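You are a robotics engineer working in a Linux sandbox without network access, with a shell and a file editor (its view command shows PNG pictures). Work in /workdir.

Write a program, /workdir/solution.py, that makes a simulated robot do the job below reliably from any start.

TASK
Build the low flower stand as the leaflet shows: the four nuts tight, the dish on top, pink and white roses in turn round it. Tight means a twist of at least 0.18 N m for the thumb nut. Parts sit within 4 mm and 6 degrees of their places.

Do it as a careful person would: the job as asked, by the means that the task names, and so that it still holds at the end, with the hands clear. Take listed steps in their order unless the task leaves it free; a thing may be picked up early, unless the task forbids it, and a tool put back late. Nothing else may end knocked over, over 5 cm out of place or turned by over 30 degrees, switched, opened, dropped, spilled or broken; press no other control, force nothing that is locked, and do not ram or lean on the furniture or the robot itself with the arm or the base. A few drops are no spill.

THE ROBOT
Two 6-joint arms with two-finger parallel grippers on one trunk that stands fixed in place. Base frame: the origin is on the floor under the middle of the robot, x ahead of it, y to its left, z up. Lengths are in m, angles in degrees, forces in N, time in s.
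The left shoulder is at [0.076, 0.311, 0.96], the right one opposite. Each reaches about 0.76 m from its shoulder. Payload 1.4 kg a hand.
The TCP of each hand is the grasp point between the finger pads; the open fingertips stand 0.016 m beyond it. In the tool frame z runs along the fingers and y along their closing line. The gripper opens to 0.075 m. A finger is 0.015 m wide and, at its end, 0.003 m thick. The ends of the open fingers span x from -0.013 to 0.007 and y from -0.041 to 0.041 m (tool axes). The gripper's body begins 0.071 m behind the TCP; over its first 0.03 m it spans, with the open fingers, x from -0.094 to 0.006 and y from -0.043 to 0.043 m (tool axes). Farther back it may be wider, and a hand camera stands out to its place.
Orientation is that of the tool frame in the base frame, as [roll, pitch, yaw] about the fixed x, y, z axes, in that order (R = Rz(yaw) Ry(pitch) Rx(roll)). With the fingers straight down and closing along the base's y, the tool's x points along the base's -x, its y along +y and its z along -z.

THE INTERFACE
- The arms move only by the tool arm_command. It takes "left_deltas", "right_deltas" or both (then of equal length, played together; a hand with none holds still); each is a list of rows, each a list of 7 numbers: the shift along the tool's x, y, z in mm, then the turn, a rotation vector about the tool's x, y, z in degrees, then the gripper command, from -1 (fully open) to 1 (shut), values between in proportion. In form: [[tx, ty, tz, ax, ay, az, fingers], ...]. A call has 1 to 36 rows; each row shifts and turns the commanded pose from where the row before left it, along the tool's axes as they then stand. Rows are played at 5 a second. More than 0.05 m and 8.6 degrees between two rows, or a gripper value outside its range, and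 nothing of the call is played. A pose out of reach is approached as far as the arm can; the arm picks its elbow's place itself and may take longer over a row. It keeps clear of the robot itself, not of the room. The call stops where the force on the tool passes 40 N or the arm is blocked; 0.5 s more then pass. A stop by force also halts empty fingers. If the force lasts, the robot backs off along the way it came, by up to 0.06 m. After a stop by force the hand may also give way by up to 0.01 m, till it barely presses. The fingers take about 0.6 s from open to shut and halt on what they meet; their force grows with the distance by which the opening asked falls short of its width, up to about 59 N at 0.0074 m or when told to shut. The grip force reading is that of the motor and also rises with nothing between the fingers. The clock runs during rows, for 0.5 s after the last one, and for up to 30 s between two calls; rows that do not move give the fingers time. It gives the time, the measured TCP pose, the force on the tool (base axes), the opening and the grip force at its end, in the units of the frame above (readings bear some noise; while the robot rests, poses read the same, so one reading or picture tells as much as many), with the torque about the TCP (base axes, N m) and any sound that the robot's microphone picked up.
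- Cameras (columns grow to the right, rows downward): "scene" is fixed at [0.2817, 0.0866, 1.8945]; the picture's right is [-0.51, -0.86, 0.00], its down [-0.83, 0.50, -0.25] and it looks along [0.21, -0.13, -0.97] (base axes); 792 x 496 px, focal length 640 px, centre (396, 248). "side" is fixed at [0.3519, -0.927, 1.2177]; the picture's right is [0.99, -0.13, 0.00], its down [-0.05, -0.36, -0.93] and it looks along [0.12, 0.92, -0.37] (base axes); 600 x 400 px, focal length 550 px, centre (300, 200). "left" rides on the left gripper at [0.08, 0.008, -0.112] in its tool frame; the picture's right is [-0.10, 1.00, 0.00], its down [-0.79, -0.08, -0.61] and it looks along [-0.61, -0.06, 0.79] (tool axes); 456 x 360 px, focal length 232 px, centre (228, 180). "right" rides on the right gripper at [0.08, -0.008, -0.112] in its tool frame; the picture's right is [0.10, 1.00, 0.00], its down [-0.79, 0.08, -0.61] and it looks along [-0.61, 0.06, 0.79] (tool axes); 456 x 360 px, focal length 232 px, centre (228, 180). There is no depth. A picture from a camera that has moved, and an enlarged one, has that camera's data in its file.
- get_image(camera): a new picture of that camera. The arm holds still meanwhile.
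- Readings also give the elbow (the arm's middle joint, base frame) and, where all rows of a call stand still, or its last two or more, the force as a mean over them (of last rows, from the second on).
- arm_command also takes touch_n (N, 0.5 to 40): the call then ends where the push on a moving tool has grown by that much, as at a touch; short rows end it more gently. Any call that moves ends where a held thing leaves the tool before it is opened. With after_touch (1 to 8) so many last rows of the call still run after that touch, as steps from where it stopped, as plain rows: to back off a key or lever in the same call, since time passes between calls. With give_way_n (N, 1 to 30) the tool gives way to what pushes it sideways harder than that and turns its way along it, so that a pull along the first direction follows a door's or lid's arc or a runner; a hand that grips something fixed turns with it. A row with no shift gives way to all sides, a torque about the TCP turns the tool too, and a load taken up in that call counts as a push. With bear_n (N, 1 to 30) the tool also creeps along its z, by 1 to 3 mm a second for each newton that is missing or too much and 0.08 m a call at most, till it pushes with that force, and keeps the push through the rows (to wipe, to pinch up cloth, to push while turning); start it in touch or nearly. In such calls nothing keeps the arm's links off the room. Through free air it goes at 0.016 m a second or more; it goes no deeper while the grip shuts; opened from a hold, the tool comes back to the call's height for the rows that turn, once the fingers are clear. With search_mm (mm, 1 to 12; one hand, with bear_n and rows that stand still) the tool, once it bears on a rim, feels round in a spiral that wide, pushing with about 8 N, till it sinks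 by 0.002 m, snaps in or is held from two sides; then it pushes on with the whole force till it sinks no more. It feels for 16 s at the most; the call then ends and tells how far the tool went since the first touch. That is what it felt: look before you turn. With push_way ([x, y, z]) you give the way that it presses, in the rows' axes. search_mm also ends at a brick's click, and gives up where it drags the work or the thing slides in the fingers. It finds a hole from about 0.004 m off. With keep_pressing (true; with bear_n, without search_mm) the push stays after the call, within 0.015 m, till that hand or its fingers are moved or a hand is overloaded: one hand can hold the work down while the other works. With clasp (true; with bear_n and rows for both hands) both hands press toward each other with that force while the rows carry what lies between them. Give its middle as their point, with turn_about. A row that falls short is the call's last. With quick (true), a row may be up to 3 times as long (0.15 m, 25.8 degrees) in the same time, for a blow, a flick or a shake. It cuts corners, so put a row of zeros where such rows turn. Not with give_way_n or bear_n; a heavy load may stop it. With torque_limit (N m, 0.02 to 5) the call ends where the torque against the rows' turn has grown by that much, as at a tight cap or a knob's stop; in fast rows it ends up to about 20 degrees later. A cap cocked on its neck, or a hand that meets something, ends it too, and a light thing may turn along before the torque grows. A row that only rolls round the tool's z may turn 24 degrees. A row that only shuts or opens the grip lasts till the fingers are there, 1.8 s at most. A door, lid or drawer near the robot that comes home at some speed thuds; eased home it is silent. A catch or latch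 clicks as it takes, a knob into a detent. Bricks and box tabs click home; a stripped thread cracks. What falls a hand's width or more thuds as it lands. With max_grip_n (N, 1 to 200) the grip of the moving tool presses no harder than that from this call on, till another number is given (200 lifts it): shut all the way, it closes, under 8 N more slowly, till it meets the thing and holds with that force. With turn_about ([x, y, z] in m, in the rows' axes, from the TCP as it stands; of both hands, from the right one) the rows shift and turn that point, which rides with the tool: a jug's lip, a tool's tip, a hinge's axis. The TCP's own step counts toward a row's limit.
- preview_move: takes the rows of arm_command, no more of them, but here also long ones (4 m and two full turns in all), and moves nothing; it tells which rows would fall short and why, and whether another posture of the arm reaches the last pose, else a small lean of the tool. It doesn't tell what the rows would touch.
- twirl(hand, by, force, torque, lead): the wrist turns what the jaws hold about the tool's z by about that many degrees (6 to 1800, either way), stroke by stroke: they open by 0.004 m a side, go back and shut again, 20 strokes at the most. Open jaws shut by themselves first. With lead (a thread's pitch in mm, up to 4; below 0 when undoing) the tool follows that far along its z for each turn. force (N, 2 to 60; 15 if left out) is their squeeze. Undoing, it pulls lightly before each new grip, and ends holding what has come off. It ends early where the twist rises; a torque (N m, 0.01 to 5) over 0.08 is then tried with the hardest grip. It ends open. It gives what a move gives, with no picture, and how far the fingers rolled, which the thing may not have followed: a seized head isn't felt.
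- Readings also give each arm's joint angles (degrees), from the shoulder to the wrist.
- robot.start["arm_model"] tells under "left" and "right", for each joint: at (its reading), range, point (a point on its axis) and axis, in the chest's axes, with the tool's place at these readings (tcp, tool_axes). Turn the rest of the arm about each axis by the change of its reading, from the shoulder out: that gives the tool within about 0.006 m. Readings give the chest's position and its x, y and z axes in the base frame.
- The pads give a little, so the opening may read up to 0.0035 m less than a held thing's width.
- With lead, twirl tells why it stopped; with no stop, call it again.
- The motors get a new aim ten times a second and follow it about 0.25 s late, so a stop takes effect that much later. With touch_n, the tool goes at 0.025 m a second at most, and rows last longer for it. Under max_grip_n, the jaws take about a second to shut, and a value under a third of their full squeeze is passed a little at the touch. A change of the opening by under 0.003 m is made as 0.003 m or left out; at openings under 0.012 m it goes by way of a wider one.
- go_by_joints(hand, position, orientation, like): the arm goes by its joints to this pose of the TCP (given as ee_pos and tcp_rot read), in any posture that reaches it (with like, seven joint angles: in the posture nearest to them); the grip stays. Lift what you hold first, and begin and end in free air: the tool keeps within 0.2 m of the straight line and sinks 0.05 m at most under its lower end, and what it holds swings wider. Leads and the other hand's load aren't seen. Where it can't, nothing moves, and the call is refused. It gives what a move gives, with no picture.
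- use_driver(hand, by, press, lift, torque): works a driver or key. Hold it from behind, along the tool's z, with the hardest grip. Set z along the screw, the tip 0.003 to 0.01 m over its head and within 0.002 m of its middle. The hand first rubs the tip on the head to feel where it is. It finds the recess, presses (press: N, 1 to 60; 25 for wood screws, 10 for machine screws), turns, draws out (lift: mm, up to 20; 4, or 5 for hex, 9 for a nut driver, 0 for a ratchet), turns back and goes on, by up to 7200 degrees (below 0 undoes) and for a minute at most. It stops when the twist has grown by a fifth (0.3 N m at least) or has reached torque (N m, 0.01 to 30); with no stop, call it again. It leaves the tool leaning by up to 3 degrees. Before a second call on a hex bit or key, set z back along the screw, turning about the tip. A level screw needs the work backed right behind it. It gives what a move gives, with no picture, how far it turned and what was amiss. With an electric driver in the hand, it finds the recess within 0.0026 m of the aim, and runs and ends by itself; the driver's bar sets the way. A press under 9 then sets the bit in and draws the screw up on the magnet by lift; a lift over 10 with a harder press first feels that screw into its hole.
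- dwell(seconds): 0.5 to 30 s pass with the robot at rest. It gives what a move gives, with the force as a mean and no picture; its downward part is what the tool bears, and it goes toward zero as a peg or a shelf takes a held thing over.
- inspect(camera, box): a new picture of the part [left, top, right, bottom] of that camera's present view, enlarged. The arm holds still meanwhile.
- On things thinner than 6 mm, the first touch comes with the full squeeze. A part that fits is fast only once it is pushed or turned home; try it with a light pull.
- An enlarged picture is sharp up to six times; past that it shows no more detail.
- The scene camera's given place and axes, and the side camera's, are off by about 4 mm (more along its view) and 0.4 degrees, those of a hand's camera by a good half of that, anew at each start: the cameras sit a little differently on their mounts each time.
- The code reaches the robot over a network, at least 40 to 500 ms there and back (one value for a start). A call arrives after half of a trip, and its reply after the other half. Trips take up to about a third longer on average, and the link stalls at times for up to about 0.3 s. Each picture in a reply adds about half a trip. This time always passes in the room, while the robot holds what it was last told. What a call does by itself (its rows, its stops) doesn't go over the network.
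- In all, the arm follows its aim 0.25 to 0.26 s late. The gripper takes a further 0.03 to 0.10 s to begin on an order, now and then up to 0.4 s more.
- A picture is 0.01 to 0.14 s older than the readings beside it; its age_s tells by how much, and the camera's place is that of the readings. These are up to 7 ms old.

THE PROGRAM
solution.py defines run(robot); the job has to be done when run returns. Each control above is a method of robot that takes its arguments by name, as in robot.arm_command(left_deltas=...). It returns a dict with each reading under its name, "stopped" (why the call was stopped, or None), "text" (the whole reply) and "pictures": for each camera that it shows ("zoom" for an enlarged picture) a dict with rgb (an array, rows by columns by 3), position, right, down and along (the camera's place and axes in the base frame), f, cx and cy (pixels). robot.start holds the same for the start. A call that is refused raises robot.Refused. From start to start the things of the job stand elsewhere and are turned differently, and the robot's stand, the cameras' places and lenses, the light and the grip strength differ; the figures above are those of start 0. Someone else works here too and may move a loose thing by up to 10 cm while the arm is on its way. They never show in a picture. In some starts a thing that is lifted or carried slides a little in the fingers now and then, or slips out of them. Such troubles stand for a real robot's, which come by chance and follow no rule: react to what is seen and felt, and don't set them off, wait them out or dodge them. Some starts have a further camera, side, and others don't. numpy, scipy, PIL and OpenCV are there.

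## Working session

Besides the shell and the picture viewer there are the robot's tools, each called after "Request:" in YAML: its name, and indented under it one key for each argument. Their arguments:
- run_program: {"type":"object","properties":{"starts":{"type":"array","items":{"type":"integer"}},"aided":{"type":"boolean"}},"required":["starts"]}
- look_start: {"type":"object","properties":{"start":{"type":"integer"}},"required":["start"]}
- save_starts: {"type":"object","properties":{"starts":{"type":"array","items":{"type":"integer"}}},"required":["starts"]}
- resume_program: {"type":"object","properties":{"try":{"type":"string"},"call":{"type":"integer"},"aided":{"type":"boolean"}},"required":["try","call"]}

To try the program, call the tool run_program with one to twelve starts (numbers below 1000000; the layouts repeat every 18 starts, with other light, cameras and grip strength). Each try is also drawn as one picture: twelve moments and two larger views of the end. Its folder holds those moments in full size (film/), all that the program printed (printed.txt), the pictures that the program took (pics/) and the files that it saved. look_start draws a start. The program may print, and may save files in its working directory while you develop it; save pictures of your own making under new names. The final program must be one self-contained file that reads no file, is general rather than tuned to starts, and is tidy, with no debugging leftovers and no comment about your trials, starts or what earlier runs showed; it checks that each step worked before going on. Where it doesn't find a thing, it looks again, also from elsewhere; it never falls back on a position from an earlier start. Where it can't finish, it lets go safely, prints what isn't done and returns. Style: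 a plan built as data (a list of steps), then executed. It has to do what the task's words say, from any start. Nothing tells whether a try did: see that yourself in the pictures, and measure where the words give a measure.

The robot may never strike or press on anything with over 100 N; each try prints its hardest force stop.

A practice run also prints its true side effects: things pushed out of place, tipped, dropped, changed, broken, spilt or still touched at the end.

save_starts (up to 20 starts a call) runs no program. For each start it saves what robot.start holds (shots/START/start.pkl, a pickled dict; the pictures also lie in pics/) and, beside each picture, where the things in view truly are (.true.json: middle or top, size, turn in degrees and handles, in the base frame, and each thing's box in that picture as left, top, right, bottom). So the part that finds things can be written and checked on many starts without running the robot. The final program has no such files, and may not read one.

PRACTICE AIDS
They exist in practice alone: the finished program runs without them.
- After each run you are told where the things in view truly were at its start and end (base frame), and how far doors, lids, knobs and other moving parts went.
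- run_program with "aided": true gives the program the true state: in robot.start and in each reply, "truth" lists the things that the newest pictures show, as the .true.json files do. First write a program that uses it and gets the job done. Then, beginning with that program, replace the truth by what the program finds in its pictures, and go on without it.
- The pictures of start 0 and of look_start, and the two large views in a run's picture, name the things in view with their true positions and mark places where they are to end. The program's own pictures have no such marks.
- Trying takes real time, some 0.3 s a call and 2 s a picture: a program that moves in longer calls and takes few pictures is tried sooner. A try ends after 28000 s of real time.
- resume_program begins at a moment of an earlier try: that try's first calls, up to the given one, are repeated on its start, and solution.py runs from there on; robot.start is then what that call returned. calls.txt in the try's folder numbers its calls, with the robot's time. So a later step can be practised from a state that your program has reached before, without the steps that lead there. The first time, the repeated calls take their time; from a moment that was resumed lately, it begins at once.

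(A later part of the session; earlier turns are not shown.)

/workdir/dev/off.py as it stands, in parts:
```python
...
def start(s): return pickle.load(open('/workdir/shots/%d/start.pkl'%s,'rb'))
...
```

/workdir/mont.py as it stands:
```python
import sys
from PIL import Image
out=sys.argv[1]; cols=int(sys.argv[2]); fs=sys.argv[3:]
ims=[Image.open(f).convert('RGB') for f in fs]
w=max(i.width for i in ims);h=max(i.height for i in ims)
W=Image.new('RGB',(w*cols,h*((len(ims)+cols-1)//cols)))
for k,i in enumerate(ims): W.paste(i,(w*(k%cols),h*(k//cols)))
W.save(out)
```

```bash
cd /workdir; cat dev/room.py dev/find.py
```

```text
# ---------------------------------------------------------------- what stands where

ON_TABLE = doubt(5, 4, 0.01, 0.01)
CONTENTS = {"post rack": ("post", POST_SLOTS), "rose rack": ("rose", ROSE_SLOTS)}


class Room:
    """The things on the table, as the cameras show them."""

    def __init__(self, robot):
        self.robot, self.things = robot, []
        self.arms = [Arm(robot, "left"), Arm(robot, "right")]
        self.scene = Body("scene", None, camera_pose(robot.start["pictures"]["scene"]))
        self.lenses = {camera: View(robot.start["pictures"][camera.name], camera)
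                       for camera in [self.scene] + [arm.camera for arm in self.arms]}

    def named(self, name):
        return [thing for thing in self.things if thing.name == name]

    def marks(self):
        """The things whose edges are known well enough to measure by."""
        return [thing for thing in self.things if thing.name != "leaflet"]

    def other(self, arm):
        return self.arms[arm is self.arms[0]]

    def view(self, camera, points=None, border=12):
        """A new picture, enlarged to these points if there are any."""
        screens = [arm.hand for arm in self.arms] + [arm.links for arm in self.arms if arm.camera is not camera]
        if points is None:
            return View(self.robot.get_image(camera=camera.name)["pictures"][camera.name], camera, screens)
        lens = self.lenses[camera]
        pixels = np.clip(lens.project(np.array(points)), 0, lens.size)
        half = lens.size / 2 * np.clip(((np.ptp(pixels, axis=0) + 2 * border) / lens.size).max(), 1 / 6, 1)
        middle = np.clip((pixels.min(0) + pixels.max(0)) / 2, half, lens.size - half)
        box = np.round(np.concatenate([middle - half, middle + half])).astype(int).tolist()
        return View(self.robot.inspect(camera=camera.name, box=box)["pictures"]["zoom"], camera, screens)

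    def close_up(self, camera, things, border=12):
        return self.view(camera, np.vstack([apply(thing.T, thing.shape.surface) for thing in things]), border)

    def family(self, thing):
        return [body for body in self.things if thing in body.lineage()]

    def add(self, name):
        thing = Body(name, SHAPES[name], upright((0, 0, 0)))
        part, slots = CONTENTS.get(name, (None, []))
        self.things += [thing] + [Body(part, SHAPES[part], upright(slot), thing) for slot in slots]
        return thing

    def find(self, thing, view, where=True):
        """Look for a thing all over the table. Returns whether it was found."""
        family = self.family(thing)
        outlined = [body for body in family if body.name != "rose"]
        first, results = thing.T, []
        for score, thing.T in spot(view, thing.name, [body for body in self.things if body not in family], where):
            turns = (0,) if thing.name == "nut" else range(-20, 25, 5) if thing.name == "dish" else (-3, 0, 3)
            seen, found = seek(view, thing, ON_TABLE, outlined, self.things, 10 * MM * view.f / norm(thing.p - view.camera.p),
                               [thing.T @ upright((0, 0, 0), turn * DEG) for turn in turns], 2)
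            results.append((score + found / (seen + 1) * (0.3 if thing.name == "nut" else 1), thing.T))
        score, T = max(results, key=lambda r: r[0], default=(0, None))
        LOG('find', thing.name, np.round([r[0] for r in results], 2))
        thing.T = T if score > (0.85 if thing.name == "nut" else 1.15) else first
        return thing.T is T

    def survey(self):
        """Find everything in the scene camera's picture, and that camera's height over the table with it."""
        view, given = self.view(self.scene), self.scene.p
        for name in ["dish", "base", "plate", "rose rack", "post rack"] + 4 * ["nut"]:
            if not self.find(self.add(name), view):
                raise Trouble(f"the {name} is not to be seen")
        loose = [thing for thing in self.things if not thing.holder]
        middle = self.named("base")[0].p[:2]
        if not self.find(self.add("leaflet"), view, (norm(GRID) > norm(middle)) & (norm(GRID - middle) < 0.45)):
            self.things.pop()
        views = [self.close_up(self.scene, self.family(thing)) for thing in loose if thing.name != "nut"]
        views.append(self.close_up(self.scene, self.named("nut")))
        free = {self.scene: doubt(4, 0.4, height=20), **{thing: ON_TABLE for thing in loose}}
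        counts = fit(views, [thing for thing in self.marks() if thing.name != "rose"], self.things, free, (6, 4, 3, 2, 1.5, 1.2))
        LOG('survey', [(t.name, tally(counts, body=t)) for t in loose], (self.scene.p - given) / MM)
        SHOW('survey', views, self.things)
        for arm in self.arms:
            arm.errors[11] += (self.scene.p - given)[2] / 2

    def lock(self, arm, view):
        """Lay the things on their edges in a picture of the hand's camera by moving the hand. Returns whether they do."""
        targets = [thing for thing in self.marks() if not any(a.hand in thing.lineage() for a in self.arms)]
        first, best, dice = arm.hand.T, (0, 0, arm.hand.T, arm.hand_doubt()), np.random.default_rng(0)
        for covariance in (arm.hand_doubt(), 2 * arm.hand_doubt() + doubt(6, 1.2)):
            arm.hand.T, unsure = first, math.sqrt(np.trace(covariance[3:, 3:]))
            guesses = [first] + [nudged(first, twist) for twist in
                                 dice.multivariate_normal(np.zeros(6), covariance, 80 if unsure > 1.2 * DEG else 0)]
            seen, found = seek(view, arm.hand, covariance, targets, self.things, view.f * (0.02 + 2 * unsure), guesses, 5)
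            LOG('lock', arm.side, seen, found, twist_to(first, arm.hand.T) / U)
            if found > 1.2 * best[1] + 10:
                best = (seen, found, arm.hand.T, covariance)
            if found > 0.65 * seen:
                break
        seen, found, arm.hand.T, covariance = best
        if found < max(25, 0.45 * seen):
            arm.hand.T = first
            return False
        arm.doubt[12:, 12:] += covariance - arm.hand_doubt()
        return True

    def look(self, arms, points=None, free=None):
        """Fit the hands and the free things to pictures of these points. Returns the edge counts."""
        views, free = {arm: self.view(arm.camera, points) for arm in arms}, free or {}
        first = {**{arm.hand: arm.hand.seat for arm in arms}, **{thing: thing.seat for thing in free}}
        views = {arm: view for arm, view in views.items() if self.lock(arm, view)}
        if not views:
            return {}
        for thing, covariance in free.items():
            for view in views.values():
                reach = (2 * MM + 2 * math.sqrt(covariance[0, 0])) * view.f / norm(thing.p - view.camera.p)
                seek(view, thing, covariance, self.family(thing), self.things, reach)
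        counts = fit(views.values(), self.marks(), self.things, {**{arm.hand: arm.hand_doubt() for arm in views}, **free},
                     (4, 3, 2, 1.5, 1.2, 1), first)
        LOG('look', [(t.name, [tally(counts, v, t) for v in views.values()], twist_to(t.T @ inv(t.seat) @ first[t], t.T) / U) for t in free])
        SHOW('look', views.values(), self.marks(), self.things)
        for arm in views:
            arm.learn()
        return counts

    def viewpoints(self, arm, middle, rises, distances):
        """Hand poses within reach from which the arm's camera shows that point beside the fingers."""
        for bearing, rise, far, turn in itertools.product(range(-180, 180, 15), rises, distances, (0, -25, 25)):
            T = hand((bearing + turn) * DEG, (70 - rise) * DEG, np.zeros(3))
            eye = middle + far * (math.sin(rise * DEG) * UP - math.cos(rise * DEG) * heading(bearing * DEG))
            T = shifted(T, eye - (T @ arm.camera.seat)[:3, 3])
            if arm.chain.leeway(arm.chain.angles(T)) > 8 * DEG:
                yield T

    def share_in_sight(self, arm, T, points):
        """The share of these points that the arm's camera would show with its hand at T."""
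        view, other = copy.copy(self.lenses[arm.camera]), self.other(arm)
        view.camera, view.screens = Body("", None, T @ arm.camera.seat), [other.hand, other.links, Body("", arm.hand.shape, T)]
        return view.shows(points + 0.015 * unit(view.camera.p - points), self.things, 25).mean()

    def go_to_first(self, arm, poses, gap=0.045):
        """Take the hand to the first of these poses that is free and has a clear way."""
        for T in poses:
            q = arm.solve(T)
            if self.clearance(arm, [q], arm.opening, beyond=gap + 0.005)[0] > gap and self.route(arm, q):
                self.travel(arm, T)
                return True
        return False

    def calibrate(self, arm):
        """Learn where the hand truly is from looks at the base, till two of them have matched well."""
        base, good = self.named("base")[0], 0
        points = np.array([apply(thing.T, thing.shape.bounds[0]) for thing in self.marks() if not thing.holder]
                          + [apply(base.T, 1.3 * socket + UP * SOCKET_TOP) for socket in 2 * SOCKETS])
        for rise, far in ((55, 0.42), (38, 0.38), (50, 0.36), (30, 0.42), (62, 0.36), (42, 0.46)):
            poses = sorted(self.viewpoints(arm, base.p, [rise], [far]),
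                           key=lambda T: 0.3 * norm(arm.chain.angles(T)[4:]) - self.share_in_sight(arm, T, points))
            if self.go_to_first(arm, poses, 0.07):
                seen, found = tally(self.look([arm]))
                good += found > max(150, 0.62 * seen)
            else:
                self.park(self.other(arm))
            if good == 2:
                return
        raise Trouble(f"the {arm.side} hand's camera does not find the things")

    def find_fingers(self, arm):
        """Find how the camera sits on the hand from the outline of the open fingers."""
        fingers = Body("fingers", arm.hand.shape, arm.hand.T)
        view = self.view(arm.camera, apply(arm.hand.T, [(0, y, z) for y in (-0.05, 0.05) for z in (-0.03, 0.02)]))
        view.screens, first = [], arm.camera.seat
        guesses = [arm.camera.T @ upright(UP * step * MM) for step in (0, -3, 3, -6, 6)]
        seen, found = seek(view, arm.camera, doubt(2.5, 0.15), [fingers], [], 0.06 * view.f, guesses, 3)
        LOG('fingers', arm.side, seen, found, twist_to(first, arm.camera.seat) / U)
        SHOW('fingers', [view], [fingers], [])
        if found < 0.5 * seen:
            arm.camera.seat = first
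        return found >= 0.5 * seen

    def clearance(self, arm, qs, opening, ignore=(), load=True, beyond=0.03, slack=False):
        """For each joint pose, how far the arm and its load keep from the table, the things and the other arm."""
        local = gripper_shape(round(opening / MM)).surface
        if load and arm.held:
            local = np.vstack([local, apply(arm.held.seat, arm.held.shape.surface)])
        balls = [arm.balls(q) for q in qs]
        points = np.vstack([np.vstack([apply(arm.pose_at(q), local), middles]) for q, (middles, _) in zip(qs, balls)])
        radii = np.tile(np.concatenate([np.zeros(len(local)), balls[0][1]]), len(qs))
        if slack:
            radii[np.tile(np.pad(local[:, 2] > -0.012, (0, len(balls[0][1]))), len(qs))] = -8 * MM
        gap = points[:, 2] - TABLE - radii
        other = self.other(arm)
        for body in self.things + [other.hand, other.links]:
            if body not in ignore and arm.hand not in body.lineage():
                middle, radius = body.shape.bounds
                near = np.flatnonzero(norm(points - apply(body.T, middle)) < radius + radii + beyond)
                if len(near):
                    found = body.shape.clearance(apply(inv(body.T), points[near]), radii[near] + beyond) - radii[near]
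                    gap[near] = np.minimum(gap[near], found - (0.01 if body in (other.hand, other.links) else 0))
        return np.minimum(gap.reshape(len(qs), -1).min(1), beyond)

    def route(self, arm, goal):
        """Joint poses from the present one to the goal that keep clear of everything, or None."""
        def leg(a, b):
            return list(np.linspace(a, b, int(np.abs(b - a).max() / (3.5 * DEG)) + 2))

        def clear(path):
            tips = np.array([arm.chain.tool(q)[:2, 3] for q in path])
            needed = np.min([end - 3 * MM + 0.2 * norm(tips - tips[i]) for end, i in zip(ends, (0, -1))], 0).clip(max=0.022)
            return all(np.all(self.clearance(arm, path[i::4], arm.opening) >= needed[i::4]) for i in (2, 0, 1, 3) if path[i::4])

        def drawn(q, height, back):
            T = arm.pose_at(q)
            step = UP * height - T[:3, 2] * back
            way = [arm.solve(shifted(T, s * step)) for s in np.linspace(0, 1, int(norm(step) / 0.02) + 2)]
            return list(itertools.takewhile(lambda step: arm.chain.leeway(step) > 3 * DEG, way)) or [q]

        ends = self.clearance(arm, [arm.q, goal], arm.opening)
        if ends[1] < 0:
            return None
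        low = min(arm.hand.p[2], arm.pose_at(goal)[2, 3])
        dice = np.random.default_rng(0)
        for attempt in range(98):
            level = low + [0, 0.04, 0.08, 0.12, 0.17, 0.23, 0.3][attempt // 2 % 7]
            backs = dice.choice([0, 0.04, 0.08], 2) if attempt >= 14 else [0.04 * (attempt % 2)] * 2
            up, down = (drawn(q, max(level - arm.pose_at(q)[2, 3], 0.02 * (attempt > 1)), back)
                        for q, back in zip((arm.q, goal), backs))
            via = (up[-1] + down[-1]) / 2 + (attempt >= 28) * dice.normal([0, -0.3, 0, 0, 0, 0], [0.25, 0.3, 0.3, 0.3, 0.2, 0.1])
            if arm.chain.leeway(via) > 0:
                path = up + leg(up[-1], via) + leg(via, down[-1]) + down[::-1]
                if (attempt < 28 or arm.chain.leeway(via) > 4 * DEG) and clear(path):
                    LOG('route', arm.side, attempt, len(path), ends / MM)
                    return path
        return None

    def travel(self, arm, T):
        """Take the hand to T by a clear way, for which the other arm makes room if need be."""
        if arm.chain.leeway(arm.solve(T)) < 0:
            raise Trouble(f"the {arm.side} arm does not reach there")
        other = self.other(arm)
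        for _ in range(4):
            arm.get_in_step()
            path = self.route(arm, arm.solve(T))
            if path is None and not other.held and not self.parked(other):
                self.park(other)
            elif path is None:
                break
            elif not arm.follow(path) and norm(arm.hand.p - T[:3, 3]) < 0.02:
                return
            else:
                arm.in_step = False
        raise Trouble(f"the {arm.side} arm finds no clear way")

    def parked(self, arm):
        return norm(twist_to(arm.hand.T, arm.rest)) < 0.1

    def park(self, arm):
        if not self.parked(arm):
            self.travel(arm, arm.rest)

    def watch(self, arm, points):
        """Set the other arm where its camera shows the points from across the line of the arm's own."""
        helper, middle = self.other(arm), np.mean(points, axis=0)
        own = unit(middle - arm.camera.p)

        def merit(T):
            sight = middle - apply(T, helper.camera.seat[:3, 3])
            return self.share_in_sight(helper, T, points) + 1 - abs(own @ unit(sight)) - 1.2 * norm(sight)

        now = merit(helper.hand.T) if self.clearance(helper, [helper.q], helper.opening)[0] > 0.02 else -9
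        options = sorted(((merit(T), T) for T in self.viewpoints(helper, middle, (12, 22, 32), (0.24, 0.32, 0.42))),
                         key=lambda option: -option[0])
        LOG('watch', round(now, 2), round(options[0][0], 2))
        self.go_to_first(helper, [T for value, T in options if value > now + 0.2])


# ---------------------------------------------------------------- spotting things by their colours

GRID = np.stack(np.meshgrid(np.arange(0.05, 1.0, 0.003), np.arange(-0.75, 0.8, 0.003), indexing="ij"), -1)


def ramp(x, low, high):
    return np.clip((x - low) / (high - low), 0, 1)


def tints(rgb):
    """How much each place of a view from above looks like each tint."""
    r, g, b = np.moveaxis(rgb, -1, 0)
    bright = np.maximum((r + g + b) / 3, 1)
    ground = cv2.morphologyEx(cv2.GaussianBlur(bright, (0, 0), 2), cv2.MORPH_OPEN, np.ones((61, 61)))
    light, warm = ramp(bright / ground, 1.3, 1.7), ramp((r - b) / bright, 0.16, 0.34)
    dark = (1 - light) * (1 - warm)
    return {"dark": dark * ramp(ground, 170, 140), "any": 1 - dark, "gold": 0.4 * (1 - dark) + 0.6 * warm,
            "pale": light * (1 - ramp((r - b) / bright, 0.18, 0.3)), "green": ramp((2 * g - r - b) / bright, 0.35, 0.55),
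            "bright": ramp(bright / np.percentile(bright, 25), 1.3, 1.7)}


def oblong(half_x, half_y, n):
    """Points round an oblong, n a side."""
    s = np.linspace(-1, 1, n, endpoint=False)
    one = np.ones(n)
    return np.vstack([np.column_stack(side) for side in ((s, one), (one, -s), (-s, -one), (-one, s))]) * [half_x, half_y]


def circle(radius, n):
    return np.array([radius * heading(2 * math.pi * k / n)[:2] for k in range(n)])


def patch(half_x, half_y, rim):
    inside = np.vstack([oblong(half_x - 7, half_y - 7, 7), oblong(0.6 * half_x, 0.3 * half_y, 2)])
    return inside, oblong(half_x + rim, half_y + rim, 6)


# name: tint, level (mm), angle after which it looks the same (degrees), points of that tint, points on the table
LOOKS = {
    "dish": ("green", 58, 0, np.vstack([circle(68, 16), circle(42, 8)]), circle(90, 20)),
    "plate": ("any", 3, 90, *patch(80, 80, 8)),
    "base": ("pale", 20, 90, np.vstack([oblong(74, 40, 3), oblong(40, 74, 3)]), oblong(92, 92, 6)),
    "rose rack": ("any", 24, 180, *patch(115, 52, 15)),
    "post rack": ("gold", 32, 180, *patch(112, 31, 12)),
    "leaflet": ("bright", 0, 360, np.array([(12, y) for y in range(-190, 191, 38)]),
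                np.array([(-12, y) for y in range(-200, 201, 80)] + [(x, y) for x in range(10, 41, 6) for y in (-245, 245)])),
    "nut": ("gold", 12, 0, np.vstack([circle(7, 8), circle(3, 4)]), circle(20, 12)),
}


def spot(view, name, known, where=True):
    """Scores and poses at which a thing may stand on the table, in what the known bodies leave in sight."""
    tint, level, period, inside, outside = LOOKS[name]
    points = np.dstack([GRID, np.full(GRID.shape[:2], TABLE + level * MM)])
    maps = tints(view.colours(view.project(points)))
    coarse = points[::2, ::2]
    seen = view.shows(coarse.reshape(-1, 3), known).reshape(coarse.shape[:2]).astype(np.uint8)
    seen = cv2.erode(cv2.resize(seen, GRID.shape[1::-1], interpolation=cv2.INTER_NEAREST), np.ones((3, 3))) > 0
    layers = [(np.pad(np.where(seen, maps[t], unseen), 90).astype(np.float32), offsets)
              for t, unseen, offsets in ((tint, 0.2, inside), ("dark", 0.7, outside))]
    yaws = np.arange(-period / 2, period / 2 + 0.1, 4) * DEG
    scores = np.full((len(yaws), *seen.shape), -1, np.float32)
    for score, yaw in zip(scores, yaws):
        for layer, offsets in layers:
            cells = np.round(offsets @ rot(UP * yaw)[:2, :2].T / 3).astype(int) + 90
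            score += sum(layer[i:i + len(score), j:j + score.shape[1]] for i, j in cells) / len(cells)
        score[:] = cv2.GaussianBlur(score, (0, 0), 1.0)
    best, found = np.where(where, scores.max(0), -1), []
    while len(found) < 4 and best.max() > max([0.45] + [score - 0.3 for score, _ in found]):
        i, j = np.unravel_index(np.argmax(best), best.shape)
        found.append((float(best[i, j]), upright((*GRID[i, j], TABLE), yaws[np.argmax(scores[:, i, j])])))
        best[norm(GRID - GRID[i, j]) < 0.8 * np.median(norm(outside)) * MM] = -1
    return found
```

```bash
cd /workdir; cut -c1-260 runs/023*/log.txt | tail -60; tail -5 runs/023*/printed.txt
```

```text
[237 0] wall 06:43:58 0.578274582
[238 689] open
[239 692] back [-0.62 -5.04 -1.55 -0.04  0.25  0.06]
[241 693] shut 0.0242 59.5 [([0.398, 0.273, 0.751], -77.0), ([0.508, 0.386, 0.751], -116.0)]
[243 697] turn 17 -72.2 [-1.78  0.08] [-9.54 11.11 -6.61 -2.49 -3.24 -1.62] 0.08 [-0.06 -3.13 -1.16] 
[246 700] turn 14 -75.0 [-2.06  0.12] [-12.35  13.29  -7.93  -3.01  -4.1   -1.87] 0.1 [ 0.32 -2.91 -1.34] [([0.398, 0.273, 0.751], -77.0), ([0.508, 0.386, 0.751], -116.0)]
[248 704] turn 11 -78.1 [-2.26  0.07] [-11.33  12.    -7.28  -2.74  -3.78  -1.63] 0.07 [ 0.28 -2.79 -1.5 ] 
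[251 707] turn 8 -81.2 [-1.9   0.11] [-8.81  9.6  -5.93 -2.22 -2.99 -1.26] 0.06 [ 0.13 -2.67 -1.56] [([0.398, 0.273, 0.751], -77.0), ([0.508, 0.386, 0.751], -116.0)]
[253 711] turn 5 -84.2 [-1.58  0.12] [-10.41  11.12  -6.88  -2.59  -3.51  -1.37] 0.04 [-0.21 -3.48 -1.36] 
[256 714] turn 2 -87.1 [-1.49  0.1 ] [-8.86  9.29 -5.93 -2.19 -3.   -1.12] 0.09 [ 0.04 -2.85 -1.55] [([0.398, 0.273, 0.751], -77.0), ([0.508, 0.386, 0.751], -116.0)]
[258 718] turn -1 -89.8 [-1.26  0.12] [-8.2   9.59 -5.94 -2.28 -2.87 -1.17] 0.05 [-0.51 -3.16 -1.26] 
[261 722] turn -4 -92.9 [-1.28  0.1 ] [-11.2   11.34  -7.25  -2.74  -3.74  -1.22] 0.08 [-0.25 -3.46 -1.39] [([0.398, 0.273, 0.751], -77.0), ([0.508, 0.386, 0.751], -116.0)]
[263 725] turn -7 -95.7 [-1.17  0.06] [-6.46  7.62 -4.88 -1.86 -2.29 -0.87] 0.08 [-0.42 -2.83 -1.49] 
[266 728] turn -10 -98.8 [-1.1   0.11] [-8.04  8.62 -5.62 -2.13 -2.75 -0.88] 0.07 [-0.47 -3.13 -1.54] [([0.398, 0.273, 0.751], -77.0), ([0.508, 0.386, 0.751], -116.0)]
[268 732] turn -13 -101.8 [-0.86  0.11] [-4.15  5.9  -3.72 -1.46 -1.56 -0.67] 0.05 [-0.75 -2.91 -1.66] 
[271 736] turn -16 -105.0 [-0.91  0.09] [-1.75  3.85 -2.63 -0.98 -0.84 -0.48] 0.07 [-0.93 -2.38 -1.5 ] [([0.398, 0.273, 0.751], -77.0), ([0.508, 0.386, 0.751], -116.0)]
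[273 739] turn -19 -108.0 [-0.69  0.08] [-4.24  5.43 -3.6  -1.4  -1.54 -0.51] 0.07 [-0.78 -2.78 -1.9 ] 
[276 743] turn -22 -110.7 [-0.63  0.13] [-5.92  6.84 -4.42 -1.79 -2.03 -0.57] 0.06 [-0.64 -3.08 -1.89] [([0.398, 0.273, 0.751], -77.0), ([0.508, 0.386, 0.751], -116.0)]
[278 746] turn -25 -113.9 [-0.76  0.11] [-7.85  7.29 -5.24 -1.99 -2.56 -0.43] 0.04 [-0.49 -2.66 -1.9 ] 
[281 750] turn -28 -116.8 [-0.57  0.09] [-4.45  5.71 -3.88 -1.55 -1.59 -0.45] 0.08 [-1.09 -2.75 -1.79] [([0.398, 0.273, 0.751], -77.0), ([0.508, 0.386, 0.751], -116.0)]
[283 753] turn -31 -120.1 [-0.56  0.11] [-4.15  5.21 -3.72 -1.46 -1.48 -0.33] 0.04 [-1.16 -2.82 -1.7 ] 
[286 757] turn -34 -122.9 [-0.41  0.12] [-2.16  4.06 -2.75 -1.12 -0.9  -0.35] 0.05 [-1.25 -2.79 -1.81] [([0.398, 0.273, 0.751], -77.0), ([0.508, 0.386, 0.751], -116.0)]
[288 760] turn -37 -125.7 [-0.58  0.07] [-1.38  3.98 -2.51 -1.08 -0.68 -0.41] 0.06 [-1.33 -2.77 -1.75] 
[291 764] turn -40 -128.5 [-0.67  0.12] [ 3.12  1.94 -0.51 -0.42  0.59 -0.58] 0.11 [-1.64 -2.73 -1.86] [([0.398, 0.273, 0.751], -77.0), ([0.508, 0.386, 0.751], -116.0)]
[293 767] turn -43 -131.6 [-0.94  0.1 ] [ 3.31  1.62 -0.42 -0.35  0.66 -0.58] 0.11 [-1.52 -2.29 -1.83] 
[296 771] turn -46 -134.7 [-0.92  0.08] [ 4.83  0.76  0.25 -0.07  1.08 -0.63] 0.07 [-1.61 -2.14 -1.79] [([0.398, 0.273, 0.751], -77.0), ([0.508, 0.386, 0.751], -116.0)]
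[298 774] turn -49 -137.5 [-1.13  0.11] [ 5.62  0.73  0.52 -0.03  1.29 -0.73] 0.08 [-1.69 -2.2  -1.77] 
[301 778] turn -52 -140.6 [-1.22  0.13] [ 5.94  0.43  0.78  0.08  1.4  -0.75] 0.1 [-1.48 -2.15 -1.86] [([0.398, 0.273, 0.751], -77.0), ([0.508, 0.386, 0.751], -116.0)]
[303 781] turn -55 -143.4 [-1.02  0.09] [ 6.61  0.28  0.98  0.15  1.57 -0.85] 0.02 [-1.56 -1.89 -1.77] 
[306 785] turn -58 -146.5 [-0.81  0.11] [ 2.42  2.02 -0.71 -0.48  0.46 -0.57] 0.05 [-0.93 -1.94 -1.8 ] [([0.398, 0.273, 0.751], -77.0), ([0.508, 0.386, 0.751], -116.0)]
[308 788] turn -61 -149.4 [-1.63  0.11] [11.43 -1.31  2.97  0.81  2.86 -1.32] 0.07 [-1.84 -1.77 -1.78] 
[311 792] turn -64 -152.5 [-1.79  0.11] [12.87 -1.88  3.55  1.02  3.23 -1.46] 0.07 [-1.93 -1.6  -1.71] [([0.398, 0.273, 0.751], -77.0), ([0.508, 0.386, 0.751], -116.0)]
[313 796] turn -67 -155.7 [-1.47  0.11] [ 9.94 -1.08  2.47  0.7   2.45 -1.23] 0.04 [-1.6  -1.51 -1.78] 
[316 799] turn -70 -158.4 [-1.42  0.16] [ 8.27 -0.08  1.78  0.37  2.03 -1.17] 0.08 [-1.17 -1.54 -1.84] [([0.398, 0.273, 0.751], -77.0), ([0.508, 0.386, 0.751], -116.0)]
[318 803] turn -73 -161.4 [-1.89  0.08] [16.24 -2.56  5.03  1.43  4.1  -2.02] 0.1 [-1.67 -1.36 -1.86] 
[321 806] turn -76 -164.5 [-2.27  0.12] [15.34 -2.09  4.63  1.24  3.86 -1.96] 0.04 [-1.64 -1.47 -1.84] [([0.398, 0.273, 0.751], -77.0), ([0.508, 0.386, 0.751], -116.0)]
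[323 810] turn -79 -167.4 [-2.72  0.05] [16.21 -2.3   4.97  1.35  4.08 -2.15] 0.06 [-1.42 -1.17 -1.62] 
[326 813] turn -82 -170.4 [-2.72  0.13] [18.55 -2.78  5.92  1.57  4.67 -2.47] 0.08 [-1.39 -1.08 -1.69] [([0.398, 0.273, 0.751], -77.0), ([0.508, 0.386, 0.751], -116.0)]
[328 817] turn -85 -173.5 [-3.36  0.1 ] [17.32 -2.53  5.6   1.45  4.35 -2.38] 0.07 [-0.96 -1.06 -1.89] 
[331 820] turn -88 -176.4 [-2.9   0.13] [19.16 -2.97  6.39  1.64  4.81 -2.66] 0.08 [-0.83 -0.94 -1.88] [([0.398, 0.273, 0.751], -77.0), ([0.508, 0.386, 0.751], -116.0)]
[333 824] turn -91 -179.6 [-2.66  0.13] [21.27 -3.48  7.29  1.84  5.33 -2.94] 0.1 [-0.69 -1.03 -1.87] 
[336 827] turn -94 177.6 [-4.45  0.11] [25.07 -4.38  8.92  2.23  6.26 -3.49] 0.11 [-0.56 -1.01 -1.96] [([0.398, 0.273, 0.751], -77.0), ([0.508, 0.386, 0.751], -116.0)]
[341 838] turn 17 -71.3 [-2.43  0.17] [-8.22 12.69 -6.98 -2.92 -3.09 -2.09] 0.22 [-2.48 -1.8  -1.06] 
[344 842] turn 14 -74.0 [-1.96  0.26] [-6.76 11.89 -6.15 -2.76 -2.65 -1.97] 0.18 [-2.63 -1.59 -1.52] [([0.398, 0.273, 0.751], -77.0), ([0.508, 0.386, 0.751], -116.0)]
[344 842] wall 06:47:53 1.51680835
```

```bash
cd /workdir; grep -e stroke -e height -e '!!' runs/022*/log.txt | cut -c1-230 | tail -40; tail -12 runs/023*/calls.txt | cut -c1-250; cat dev/chain.py dev/dbg.py
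```

```text
[187 440] stroke 0 [ 0.79 -0.68 -1.54 -0.11  0.16  0.23] [ 0.22  1.79 -0.55  1.15  0.21  0.71] [-3.9   0.8   1.6  -0.03 -0.02  0.05] 0.0242
[189 440] height [-0.15  0.29  5.57 -0.95  0.32] (111, 85)
[191 454] stroke 1 [ 1.32  0.09 -4.14  0.54 -0.07  0.3 ] [ 0.35  1.73 -0.88  1.52 -0.51  0.75] [-2.8   0.5   0.3   0.03 -0.11  0.01] 0.0243
[193 467] stroke 2 [ 1.06  0.82 -3.27  0.61 -0.09  0.21] [ 0.3   1.8  -0.78  1.25 -0.55  0.56] [-0.6   0.2   1.7  -0.03 -0.01  0.06] 0.0245
[195 480] stroke 3 [ 0.86  1.01 -4.57  0.79  0.09  0.61] [ 0.34  1.81 -1.05  1.53 -0.75  1.03] [-2.9   0.6  -0.4   0.03 -0.02  0.03] 0.0242
[197 480] height [ 0.18  0.3   4.67 -0.85  0.45] (99, 71)
[199 495] stroke 4 [ 1.36 -0.21 -3.78  0.68  0.1   0.07] [ 0.4   0.99 -0.3   0.61 -0.85  0.52] [-3.7   1.    0.5  -0.04 -0.15  0.03] 0.0246
[201 508] stroke 5 [ 1.06  0.38 -2.96  0.58  0.38  0.38] [ 0.29  1.01 -0.16  0.38 -0.7   0.79] [-3.9   1.2   0.5  -0.01 -0.01  0.04] 0.0238
[203 521] stroke 6 [ 0.12 -0.32 -3.6   0.38  0.05  0.4 ] [ 0.39  1.67 -1.49  1.52 -0.67  0.95] [-2.5   0.8  -0.1   0.    0.05  0.06] 0.0248
[205 521] height [-0.03 -0.36  3.68  0.32 -0.28] (109, 76)
[207 536] stroke 7 [ 0.72 -1.06 -4.31  0.35  0.1   0.28] [ 0.43  1.35 -1.11  1.39 -0.61  0.88] [-1.8   0.2  -0.2   0.02 -0.06  0.04] 0.0242
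[209 549] stroke 8 [ 0.49  0.54 -4.2   0.77  0.13  0.66] [ 0.4   1.51 -1.27  1.35 -1.06  1.16] [-1.8   0.9   0.3   0.04  0.04  0.05] 0.0246
[211 562] stroke 9 [ 1.21  0.26 -3.53  0.58  0.2   0.29] [ 0.32  1.11 -0.47  0.71 -0.76  0.71] [-2.1   0.6  -0.6   0.   -0.04  0.05] 0.0246
[213 562] height [ 1.2  -0.67  2.92  0.58  0.37] (107, 82)
[215 578] stroke 10 [ 0.73  0.68 -3.67  0.74  0.25  0.63] [ 0.35  1.32 -0.83  0.96 -0.98  1.09] [-2.2   0.9   0.3   0.06 -0.01  0.05] 0.0242
[217 591] stroke 11 [-0.09 -0.98 -3.98  0.47  0.44  0.32] [ 0.45  1.17 -0.69  0.82 -0.61  0.95] [-3.4   1.1   0.   -0.06  0.05  0.07] 0.0248
[219 604] stroke 12 [ 0.51  0.12 -3.76  0.77  0.28  0.45] [ 0.42  1.2  -0.63  0.77 -0.96  0.96] [-2.9   1.    0.3  -0.01 -0.04  0.06] 0.024
[221 604] height [ 0.67 -0.54  2.04  1.52  0.27] (104, 62)
[223 619] stroke 13 [ 0.38  1.33 -2.85  0.99  0.18  0.78] [ 0.39  1.52 -0.91  0.89 -1.27  1.24] [-2.5   0.7  -0.2   0.08 -0.06  0.07] 0.0246
[225 632] stroke 14 [ 0.25 -0.09 -3.12  0.87  0.1   0.47] [ 0.52  1.42 -0.84  0.94 -1.14  1.05] [-3.6   2.    0.9   0.01 -0.04  0.07] 0.0246
[227 645] stroke 15 [ 0.97  0.33 -3.05  0.77  0.26  0.45] [ 0.38  1.11 -0.32  0.54 -0.96  0.92] [-2.3   0.8  -0.2   0.01  0.02  0.09] 0.0242
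[229 645] height [0.82 0.24 1.05 1.14 0.06] (101, 70)
[231 661] stroke 16 [ 0.28 -0.52 -2.02  0.86  0.18  0.71] [ 0.56  1.4  -0.57  0.78 -1.18  1.38] [-2.4   0.9   0.8   0.02  0.   -0.01] 0.025
[233 674] stroke 17 [ 0.97  0.33 -2.44  0.86  0.18  0.52] [ 0.43  1.2  -0.31  0.54 -1.1   1.01] [-3.7   1.6  -0.3   0.04 -0.05  0.05] 0.0242
[235 687] stroke 18 [ 0.56 -0.79 -2.12  0.75  0.18  0.72] [ 0.55  1.36 -0.55  0.86 -1.08  1.4 ] [-2.5   0.7  -0.4   0.01 -0.02  0.05] 0.0246
[237 687] height [ 1.19 -0.5   0.03  1.4   0.27] (95, 70)
[239 703] stroke 19 [ 1.71  0.22 -1.2   1.07  0.31  0.98] [ 0.48  0.97  0.38  0.15 -1.37  1.55] [-4.5   2.4  -0.6   0.   -0.14  0.12] 0.0248
[241 717] stroke 20 [ 1.11 -4.3  -0.94  0.24  0.01  0.71] [ 0.79  1.32 -0.37  1.28 -0.75  1.79] [-3.3   0.1  -0.3   0.07 -0.02  0.08] 0.0238
[243 730] stroke 21 [ 1.22 -4.38 -1.07 -0.04  0.16  0.39] [ 0.66  1.08 -0.04  0.94 -0.32  1.37] [-3.7   0.2  -0.1   0.03 -0.02  0.1 ] 0.0242
[245 730] height [-0.04 -0.33 -0.21  0.66 -0.09] (85, 56)
[247 745] stroke 22 [-0.57 -1.8  -0.62  0.8   0.65  0.67] [ 0.67  1.04  0.36 -0.11 -0.97  1.54] [-5.2   2.6   0.1   0.   -0.09  0.02] 0.0243
[249 758] stroke 23 [ 1.14 -9.36 -0.58 -0.63  0.07  0.03] [1.04 0.86 0.26 1.26 0.16 1.55] [-3.3   0.   -0.1   0.   -0.05  0.12] 0.0238
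[253 762] height [ 1.09 -0.17 -0.39  0.99 -0.31] (123, 73)
333 823.9 s arm_command
334 825.3 s arm_command
335 827.3 s arm_command
336 827.5 s inspect
337 828.8 s arm_command
338 833.9 s arm_command
339 835.1 s arm_command
340 836.4 s arm_command
341 838.5 s arm_command
342 839.9 s arm_command
343 841.8 s arm_command
344 842.1 s inspect
# ---------------------------------------------------------------- kinematics

JOINTS = [0, 1, 3, 4, 5, 6]
AXES = np.eye(3)[[2, 1, 1, 1, 2, 0]]
STRAIGHT = np.array([0, 0, 90, 0, 90, 0]) * DEG


def hand(azimuth, tilt, p):
    """A tool pose whose fingers close level and lean by tilt from straight down toward azimuth."""
    return pose(rot(UP * azimuth) @ rot([0, -tilt, 0]) @ np.diag([-1.0, 1.0, -1.0]), p)


def turned(axis, angle):
    c, s = math.cos(angle), math.sin(angle)
    if axis[2]:
        return np.array([[c, -s, 0], [s, c, 0], [0, 0, 1]])
    if axis[1]:
        return np.array([[c, 0, s], [0, 1, 0], [-s, 0, c]])
    return np.array([[1, 0, 0], [0, c, -s], [0, s, c]])


class Chain:
    """An arm's links. Angles count from the posture with the forearm and the fingers straight ahead."""

    def __init__(self, model, chest):
        points, axes = np.array(model["point"])[JOINTS] + chest, unit(np.array(model["axis"])[JOINTS])
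        T = np.eye(4)
        for i, change in enumerate(STRAIGHT - np.array(model["at"])[JOINTS] * DEG):
            R = rot(axes[i] * change)
            joint = pose(R, points[i] - R @ points[i])
            points[i], axes[i] = apply(T, points[i]), T[:3, :3] @ axes[i]
            T = T @ joint
        tcp = apply(T, np.array(model["tcp"]) + chest)
        self.signs = np.round((axes * AXES).sum(1))
        self.limits = np.sort((np.array(model["range"])[JOINTS] * DEG - STRAIGHT[:, None]) * self.signs[:, None])
        points[0, 2], points[:, 1], points[4, 2] = points[1, 2], points[0, 1], points[5, 2]
        points[5] = points[4]
        self.origin = points[0]
        self.links = np.diff(np.vstack([points, tcp]), axis=0)
        self.ahead = hand(0, math.pi / 2, np.zeros(3))[:3, :3]

    def frames(self, q):
        """The joints' places followed by the TCP, the joints' axes, and the tool's axes."""
        R, points, axes = np.eye(3), [self.origin], []
        for axis, angle, link in zip(AXES, q, self.links):
            R = R @ turned(axis, angle)
            axes.append(R @ axis)
            points.append(points[-1] + R @ link)
        return np.array(points), np.array(axes), R @ self.ahead

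    def tool(self, q):
        points, _, R = self.frames(q)
        return pose(R, points[-1])

    def jacobian(self, q, point=None):
        points, axes, _ = self.frames(q)
        return np.vstack([np.cross(axes, (points[-1] if point is None else point) - points[:-1]).T, axes.T])

    def angles(self, T):
        """The elbow-up joint angles for a tool pose; the elbow is straight if it lies too far."""
        R = T[:3, :3] @ self.ahead.T
        wrist = T[:3, 3] - R @ self.links[5] - self.origin
        swing = math.atan2(wrist[1], wrist[0])
        R = turned(AXES[0], -swing) @ R
        pitch, yaw = math.atan2(-R[2, 0], R[0, 0]), math.asin(max(-1, min(1, R[1, 0])))
        reach = (complex(math.hypot(wrist[0], wrist[1]) - self.links[0, 0], -wrist[2])
                 - complex(self.links[3, 0], -self.links[3, 2]) * complex(math.cos(pitch), math.sin(pitch)))
        upper, fore = (complex(link[0], -link[2]) for link in self.links[1:3])
        cosine = (abs(reach) ** 2 - abs(upper) ** 2 - abs(fore) ** 2) / (2 * abs(upper * fore))
        elbow = math.acos(max(-1, min(1, cosine))) - np.angle(fore / upper)
        shoulder = np.angle(reach / (upper + fore * complex(math.cos(elbow), math.sin(elbow))))
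        return np.array([swing, shoulder, elbow, wrap(pitch - shoulder - elbow), yaw, math.atan2(-R[1, 2], R[1, 1])])

    def leeway(self, q):
        """The least angle between a joint and its end, or between the elbow and its stretched state."""
        stretched = -math.atan2(self.links[2, 0], self.links[2, 2])
        return min((q - self.limits[:, 0]).min(), (self.limits[:, 1] - q).min(), (q[2] - stretched - 14 * DEG) / 2)


def overlay(view, targets, bodies, scale=1, flip=False):
    im = cv2.resize(view.rgb.astype(np.uint8), None, fx=scale, fy=scale, interpolation=cv2.INTER_CUBIC)[:, :, ::-1].copy()
    for b in targets:
        P, W = view.outline(b, bodies)
        if not len(P): continue
        px, n, _, _ = view.trace(b, P, W)
        off, sure = view.find_edges(px, n, 1.0)
        for u, o, s in zip(px, off, sure):
            c = (255, 0, 0) if abs(o) < 1 and s > .2 else (255, 0, 255)
            cv2.circle(im, tuple(int(v) for v in ((u + .5) * scale - .5) * 16), 16, c, -1, cv2.LINE_AA, 4)
    return im[::-1, ::-1] if flip else im
def montage(ims, cols, name):
    h = max(i.shape[0] for i in ims); w = max(i.shape[1] for i in ims)
    W = np.zeros((h * ((len(ims) + cols - 1) // cols), w * cols, 3), np.uint8)
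    for k, i in enumerate(ims): W[h * (k // cols):h * (k // cols) + i.shape[0], w * (k % cols):w * (k % cols) + i.shape[1]] = i
    cv2.imwrite(name, W)
import pickle, time
np.set_printoptions(precision=2, suppress=True, linewidth=220)
U = np.array([MM] * 3 + [DEG] * 3)
_log = []; _n = [0]; CALLS = [0]; CLOCK = [0]
def WALL(): LOG('wall', time.strftime('%H:%M:%S'), time.process_time())
def LOG(*a):
    if not _log: _log.append(open('log.txt', 'w'))
    print('[%d %.0f]' % (CALLS[0], CLOCK[0]), *a, file=_log[0], flush=True)
def SHOW(name, views, targets, bodies=None):
    _n[0] += 1
    if not SHOWING[0]: return
    ims = [overlay(v, targets, targets if bodies is None else bodies, 2 if v.size[0] < 500 else 1, v.size[0] < 500) for v in views]
    montage(ims, min(len(ims), 2 if len(ims) < 5 else 3), 'd%03d_%s.jpg' % (_n[0], name))
class Counted:
    def __init__(s, r): s._r = r; s.start = r.start; s.Refused = r.Refused
    def __getattr__(s, k):
        if k.startswith('_'): raise AttributeError(k)
        def f(**kw):
            CALLS[0] += 1
            r = getattr(s._r, k)(**kw)
            if k in ('inspect', 'get_image'): TAPE.append({n: dict(p, rgb=cv2.imencode('.png', np.asarray(p['rgb']))[1]) for n, p in r['pictures'].items()})
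            CLOCK[0] = r.get('clock', CLOCK[0])
            extra = {a: b for a, b in r.items() if not a.startswith(('left_', 'right_', 'chest', 'clock', 'text', 'pictures', 'stopped', 'truth')) and 'allow a turn' not in a and 'times; it' not in a and a != 'taken' and a != 'stops so far'}
            if r.get('stops so far', 0) != STOPS[0] and 'clock' in r: STOPS[0] = r.get('stops so far', 0); LOG('  text', k, r['text'][:300])
            if r.get('stopped') or extra: LOG('  !!', k, r.get('stopped'), extra)
            return r
        return f
KEEP = []; STOPS = [0]; SHOWING = [1]
def keep(name, view, room):
    KEEP.append(dict(name=name, rgb=view.rgb.astype(np.uint8), f=view.f, cx=view.centre[0] + .5, cy=view.centre[1] + .5, cam=view.camera.T, things=[(t.name, t.T) for t in room.things], hands=[(a.hand.T, a.opening) for a in room.arms]))
    pickle.dump(KEEP, open('keep.pkl', 'wb'))
    cv2.imwrite('k%03d_%s.png' % (len(KEEP), name), view.rgb.astype(np.uint8)[::-1, ::-1, ::-1] if view.size[0] < 500 else view.rgb.astype(np.uint8)[:, :, ::-1])
import io
OWN = ('Work', 'Room', 'Arm', 'Body', 'View', 'Chain', 'Shape', 'Counted')
class _P(pickle.Pickler):
    def persistent_id(s, o):
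        if type(o).__name__ in ('Counted', 'Fake'): return 'ROBOT'
        if type(o).__name__ == 'Shape':
            for n, sh in SHAPES.items():
                if sh is o: return 'shape:' + n
        return o.__name__ if isinstance(o, type) and o.__name__ in OWN else None
    def reducer_override(s, o):
        if type(o).__name__ in OWN:
            d = {k: v for k, v in o.__dict__.items() if k not in ('views', 'reply', 'surface')}
            if type(o).__name__ == 'View': d.update(rgb=None, smooth=None, maps=None)
            return (object.__new__, (type(o),), d)
        return NotImplemented
def dumps(o):
    f = io.BytesIO(); _P(f).dump(o); return f.getvalue()
def loads(b, robot):
    class Un(pickle.Unpickler):
        def persistent_load(s, n): return robot if n == 'ROBOT' else SHAPES[n[6:]] if n.startswith('shape:') else globals()[n]
    return Un(io.BytesIO(b)).load()
def checkpoint(w, note=''):
    open('ck%d.pkl' % CALLS[0], 'wb').write(dumps(w)); LOG('CHECKPOINT', note)
def restore(robot, run, call):
    import glob
    CALLS[0] = call
    return loads(open(glob.glob('/workdir/runs/%s*/ck%d.pkl' % (run, call))[0], 'rb').read(), robot)
TAPE = []
def taped(f):
    def g(*a, **k):
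        state = dumps((a, k)); TAPE.clear()
        try: return f(*a, **k)
        finally: pickle.dump((f.__name__, state, list(TAPE)), open('lk%d.pkl' % CALLS[0], 'wb'))
    return g
Room.look = taped(Room.look)
def begin(robot):
    w=Work(robot);room=w.room
    for a in room.arms: room.park(a); room.find_fingers(a)
    room.survey()
    for a in room.arms: room.calibrate(a)
    return w
```

```bash
cd /workdir; ls runs/023*/ runs/023*/pics | tail -30; f=$(ls runs/023*/pics/*.true.json 2>/dev/null | tail -1); echo $f; [ -n "$f" ] && head -c 1500 $f; python3 -c "
import pickle
s=pickle.load(open('shots/0/start.pkl','rb'));print(s.keys())"; ls shots/0 shots/0/pics; head -c 900 shots/0/pics/000_left.true.json
```

```text
321_zoom.json
321_zoom.png
326_zoom.json
326_zoom.png
331_zoom.json
331_zoom.png
336_zoom.json
336_zoom.png
342_zoom.json
342_zoom.png
347_zoom.json
347_zoom.png
352_zoom.json
352_zoom.png
357_zoom.json
357_zoom.png
362_zoom.json
362_zoom.png
368_zoom.json
368_zoom.png
373_zoom.json
373_zoom.png
378_zoom.json
378_zoom.png
383_zoom.json
383_zoom.png
388_zoom.json
388_zoom.png
397_zoom.json
397_zoom.png

dict_keys(['stopped', 'text', 'clock', 'left_ee_pos', 'left_tcp_rot', 'left_contact_force', 'left_ft_torque', 'left_opening', 'left_gripper_force', 'left_joint angles', 'left_elbow', 'right_ee_pos', 'right_tcp_rot', 'right_contact_force', 'right_ft_torque', 'right_opening', 'right_gripper_force', 'right_joint angles', 'right_elbow', 'chest position', 'chest axes', 'pictures', 'arm_model'])
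shots/0:
pics
start.pkl

shots/0/pics:
000_left.json
000_left.png
000_left.true.json
000_right.json
000_right.png
000_right.true.json
000_scene.json
000_scene.png
000_scene.true.json
000_side.json
000_side.png
000_side.true.json
{"time_s": 0.0, "things": [{"name": "gilt post", "centre": [0.706, 0.147, 0.84], "size": [0.012, 0.012, 0.184], "yaw": -105.0, "tilt": 0, "foot_top_z": [0.748, 0.932], "box": [81, 300, 102, 350]}, {"name": "gilt post", "centre": [0.654, 0.161, 0.84], "size": [0.012, 0.012, 0.184], "yaw": -105.0, "tilt": 0, "foot_top_z": [0.748, 0.932], "box": [75, 293, 96, 341]}, {"name": "gilt post", "centre": [0.601, 0.175, 0.84], "size": [0.012, 0.012, 0.184], "yaw": -105.0, "tilt": 0, "foot_top_z": [0.748, 0.932], "box": [67, 286, 89, 331]}, {"name": "gilt post", "centre": [0.549, 0.188, 0.84], "size": [0.012, 0.012, 0.184], "yaw": -105.0, "tilt": 0, "foot_top_z": [0.748, 0.932], "box": [59, 276, 81, 319]}, {"name": "gilt top plate", "centre": [0.651, 0.359, 0.751], "size": [0.16, 0.16, 0.023], "yaw": -97.0, "tilt": 0, "foot_top_z": [0.74, 0.763], "box": [175, 223, 224, 263]}, {"name": "flower dish",
```

```bash
cd /workdir; python3 mont.py /tmp/m.png 3 runs/023*/pics/{321,357,388,397}_zoom.png; cat runs/023*/pics/397_zoom.json | head -c 1500; cat dev/parts.py
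```

```text
{"position": [0.4682, -0.2396, 0.9858], "right": [-0.9993, -0.0337, -0.0193], "down": [-0.0166, -0.0785, 0.9968], "along": [-0.0351, 0.9964, 0.0778], "f": 1393.7, "cx": 294.0, "cy": 648.0, "age_s": 0.104}

# ---------------------------------------------------------------- the kit, in mm

def turned_part(profile, shape=None, outline=True):
    return (shape or Shape()).lathe(np.array(profile) * MM, outline=outline)


def block(half_x, half_y, height):
    return Shape().box(0, 0, half_x * MM, half_y * MM, 0, height * MM)


TABLE = 0.74
SOCKETS = [np.array([a * 66, b * 66, 0]) * MM for a, b in CORNERS]
HOLES = [58 * MM * heading((22.5 + 45 * k) * DEG) for k in range(8)]
POST_SLOTS = [np.array([x, 0, 8]) * MM for x in (-81, -27, 27, 81)]
ROSE_SLOTS = [np.array([x, y, 8]) * MM for x in (-90, -30, 30, 90) for y in (-30, 30)]
SOCKET_TOP, SOCKET_FLOOR, SHOULDER, STUD_TIP = 40 * MM, 4 * MM, 170 * MM, 184 * MM
PLATE_TOP, BOSS_TOP, FOAM = 3 * MM, 23 * MM, 58 * MM


def base_shape():
    shape = block(82.5, 82.5, 20)
    for x, y, _ in SOCKETS:
        shape.box(x, y, 11 * MM, 11 * MM, 20 * MM, SOCKET_TOP).square(x, y, SOCKET_TOP, 6.15 * MM, 6.15 * MM)
    return shape


def plate_shape():
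    shape = turned_part([(18, 3), (18, 18.5), (14.7, 23)], block(80, 80, 3))
    shape.ring(0, 0, PLATE_TOP, 18 * MM).ring(0, 0, BOSS_TOP, 14.7 * MM)
    for x, y, _ in SOCKETS:
        shape.ring(x, y, PLATE_TOP, 3.75 * MM)
    return shape


def dish_shape():
    shape = Shape()
    for profile in ([(33.8, 0), (33.8, 21)], [(62, 22), (68.7, 28), (79.1, 58)], [(12, 58), (12, 80.7)],
                    [(14.8, 80.7), (17.8, 88.5)]):
        turned_part(profile, shape)
    turned_part([(17.8, 88.5), (20, 95), (10, 104)], shape, outline=False)
    for radius, z in ((33.8, 0), (79.2, 58.7), (75.7, 58.7), (12, 58), (14.8, 80.7)):
        shape.ring(0, 0, z * MM, radius * MM)
    for x, y, _ in HOLES:
        shape.ring(x, y, FOAM, 4 * MM)
    return shape


def rose_shape():
    shape = turned_part([(14.6, 36.6), (16.3, 43)], turned_part([(3.3, 0.5), (3.3, 36.6)]))
    turned_part([(16.3, 43), (19, 49), (10, 57)], shape, outline=False)
    return shape.ring(0, 0, 0, 2.7 * MM).ring(0, 0, 36.6 * MM, 14.6 * MM)


def nut_shape():
    shape = turned_part([(12.4, 0), (12.4, 13.3), (10.9, 16.8), (6.4, 20.6), (2, 22)])
    return shape.ring(0, 0, 0, 12.4 * MM).ring(0, 0, 13.3 * MM, 12.4 * MM)


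def post_shape():
    shape = Shape().box(0, 0, 6 * MM, 6 * MM, 1 * MM, SHOULDER)
    shape.square(0, 0, 0, 5 * MM, 5 * MM)
    return turned_part([(2.9, 170), (2.9, 180), (0.8, 184)], shape)


def leaflet_shape():
    shape = Shape()
    left, right = (np.array([(0, y, 0), (102, y, 280), (204, y, 0)]) * MM for y in (207, -207))
    shape.lines += [(left[0], right[0]), (left[0], left[1]), (right[0], right[1]), (left[1], right[1])]
    return shape.lump(np.vstack([left, right]))


SHAPES = {"base": base_shape(), "plate": plate_shape(), "dish": dish_shape(), "rose": rose_shape(), "nut": nut_shape(),
          "post": post_shape(), "post rack": block(110, 30, 41), "rose rack": block(115.5, 52.7, 28),
          "leaflet": leaflet_shape()}


@functools.lru_cache(maxsize=None)
def gripper_shape(opening):
    """The fingers, their carriers and the housing in the tool frame, at an opening in whole mm."""
    shape = Shape()
    for side in (1, -1):
        def corners(*rows):
            return [np.array([x, side * (opening / 2 + y), z]) * MM for x, y, z in rows]
        tip = corners((6.2, 0, 15), (-5.7, 0, 15), (6.2, 2.9, 15), (-5.7, 2.9, 15))
        knee = corners((-27.5, 0, -14), (5.9, 7.8, -11.4), (6, 0, -14), (-27.5, 5, -14))
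        root = corners((5.8, 26, -54.5), (6, 0, -55), (-80, 0, -55), (-80, 22, -55))
        shape.lump(tip + knee).lump(knee + root)
        shape.lines += [(tip[0], tip[1]), (tip[1], knee[0]), (tip[2], knee[1]), (knee[1], root[0]), (tip[0], tip[2])]
    for half, near, far in ((max(opening / 2 + 28, 45), -55, -71), (45, -71, -101)):
        shape.lump(np.array(list(itertools.product((-94, 7), (-half, half), (near, far)))) * MM)
    return shape
```

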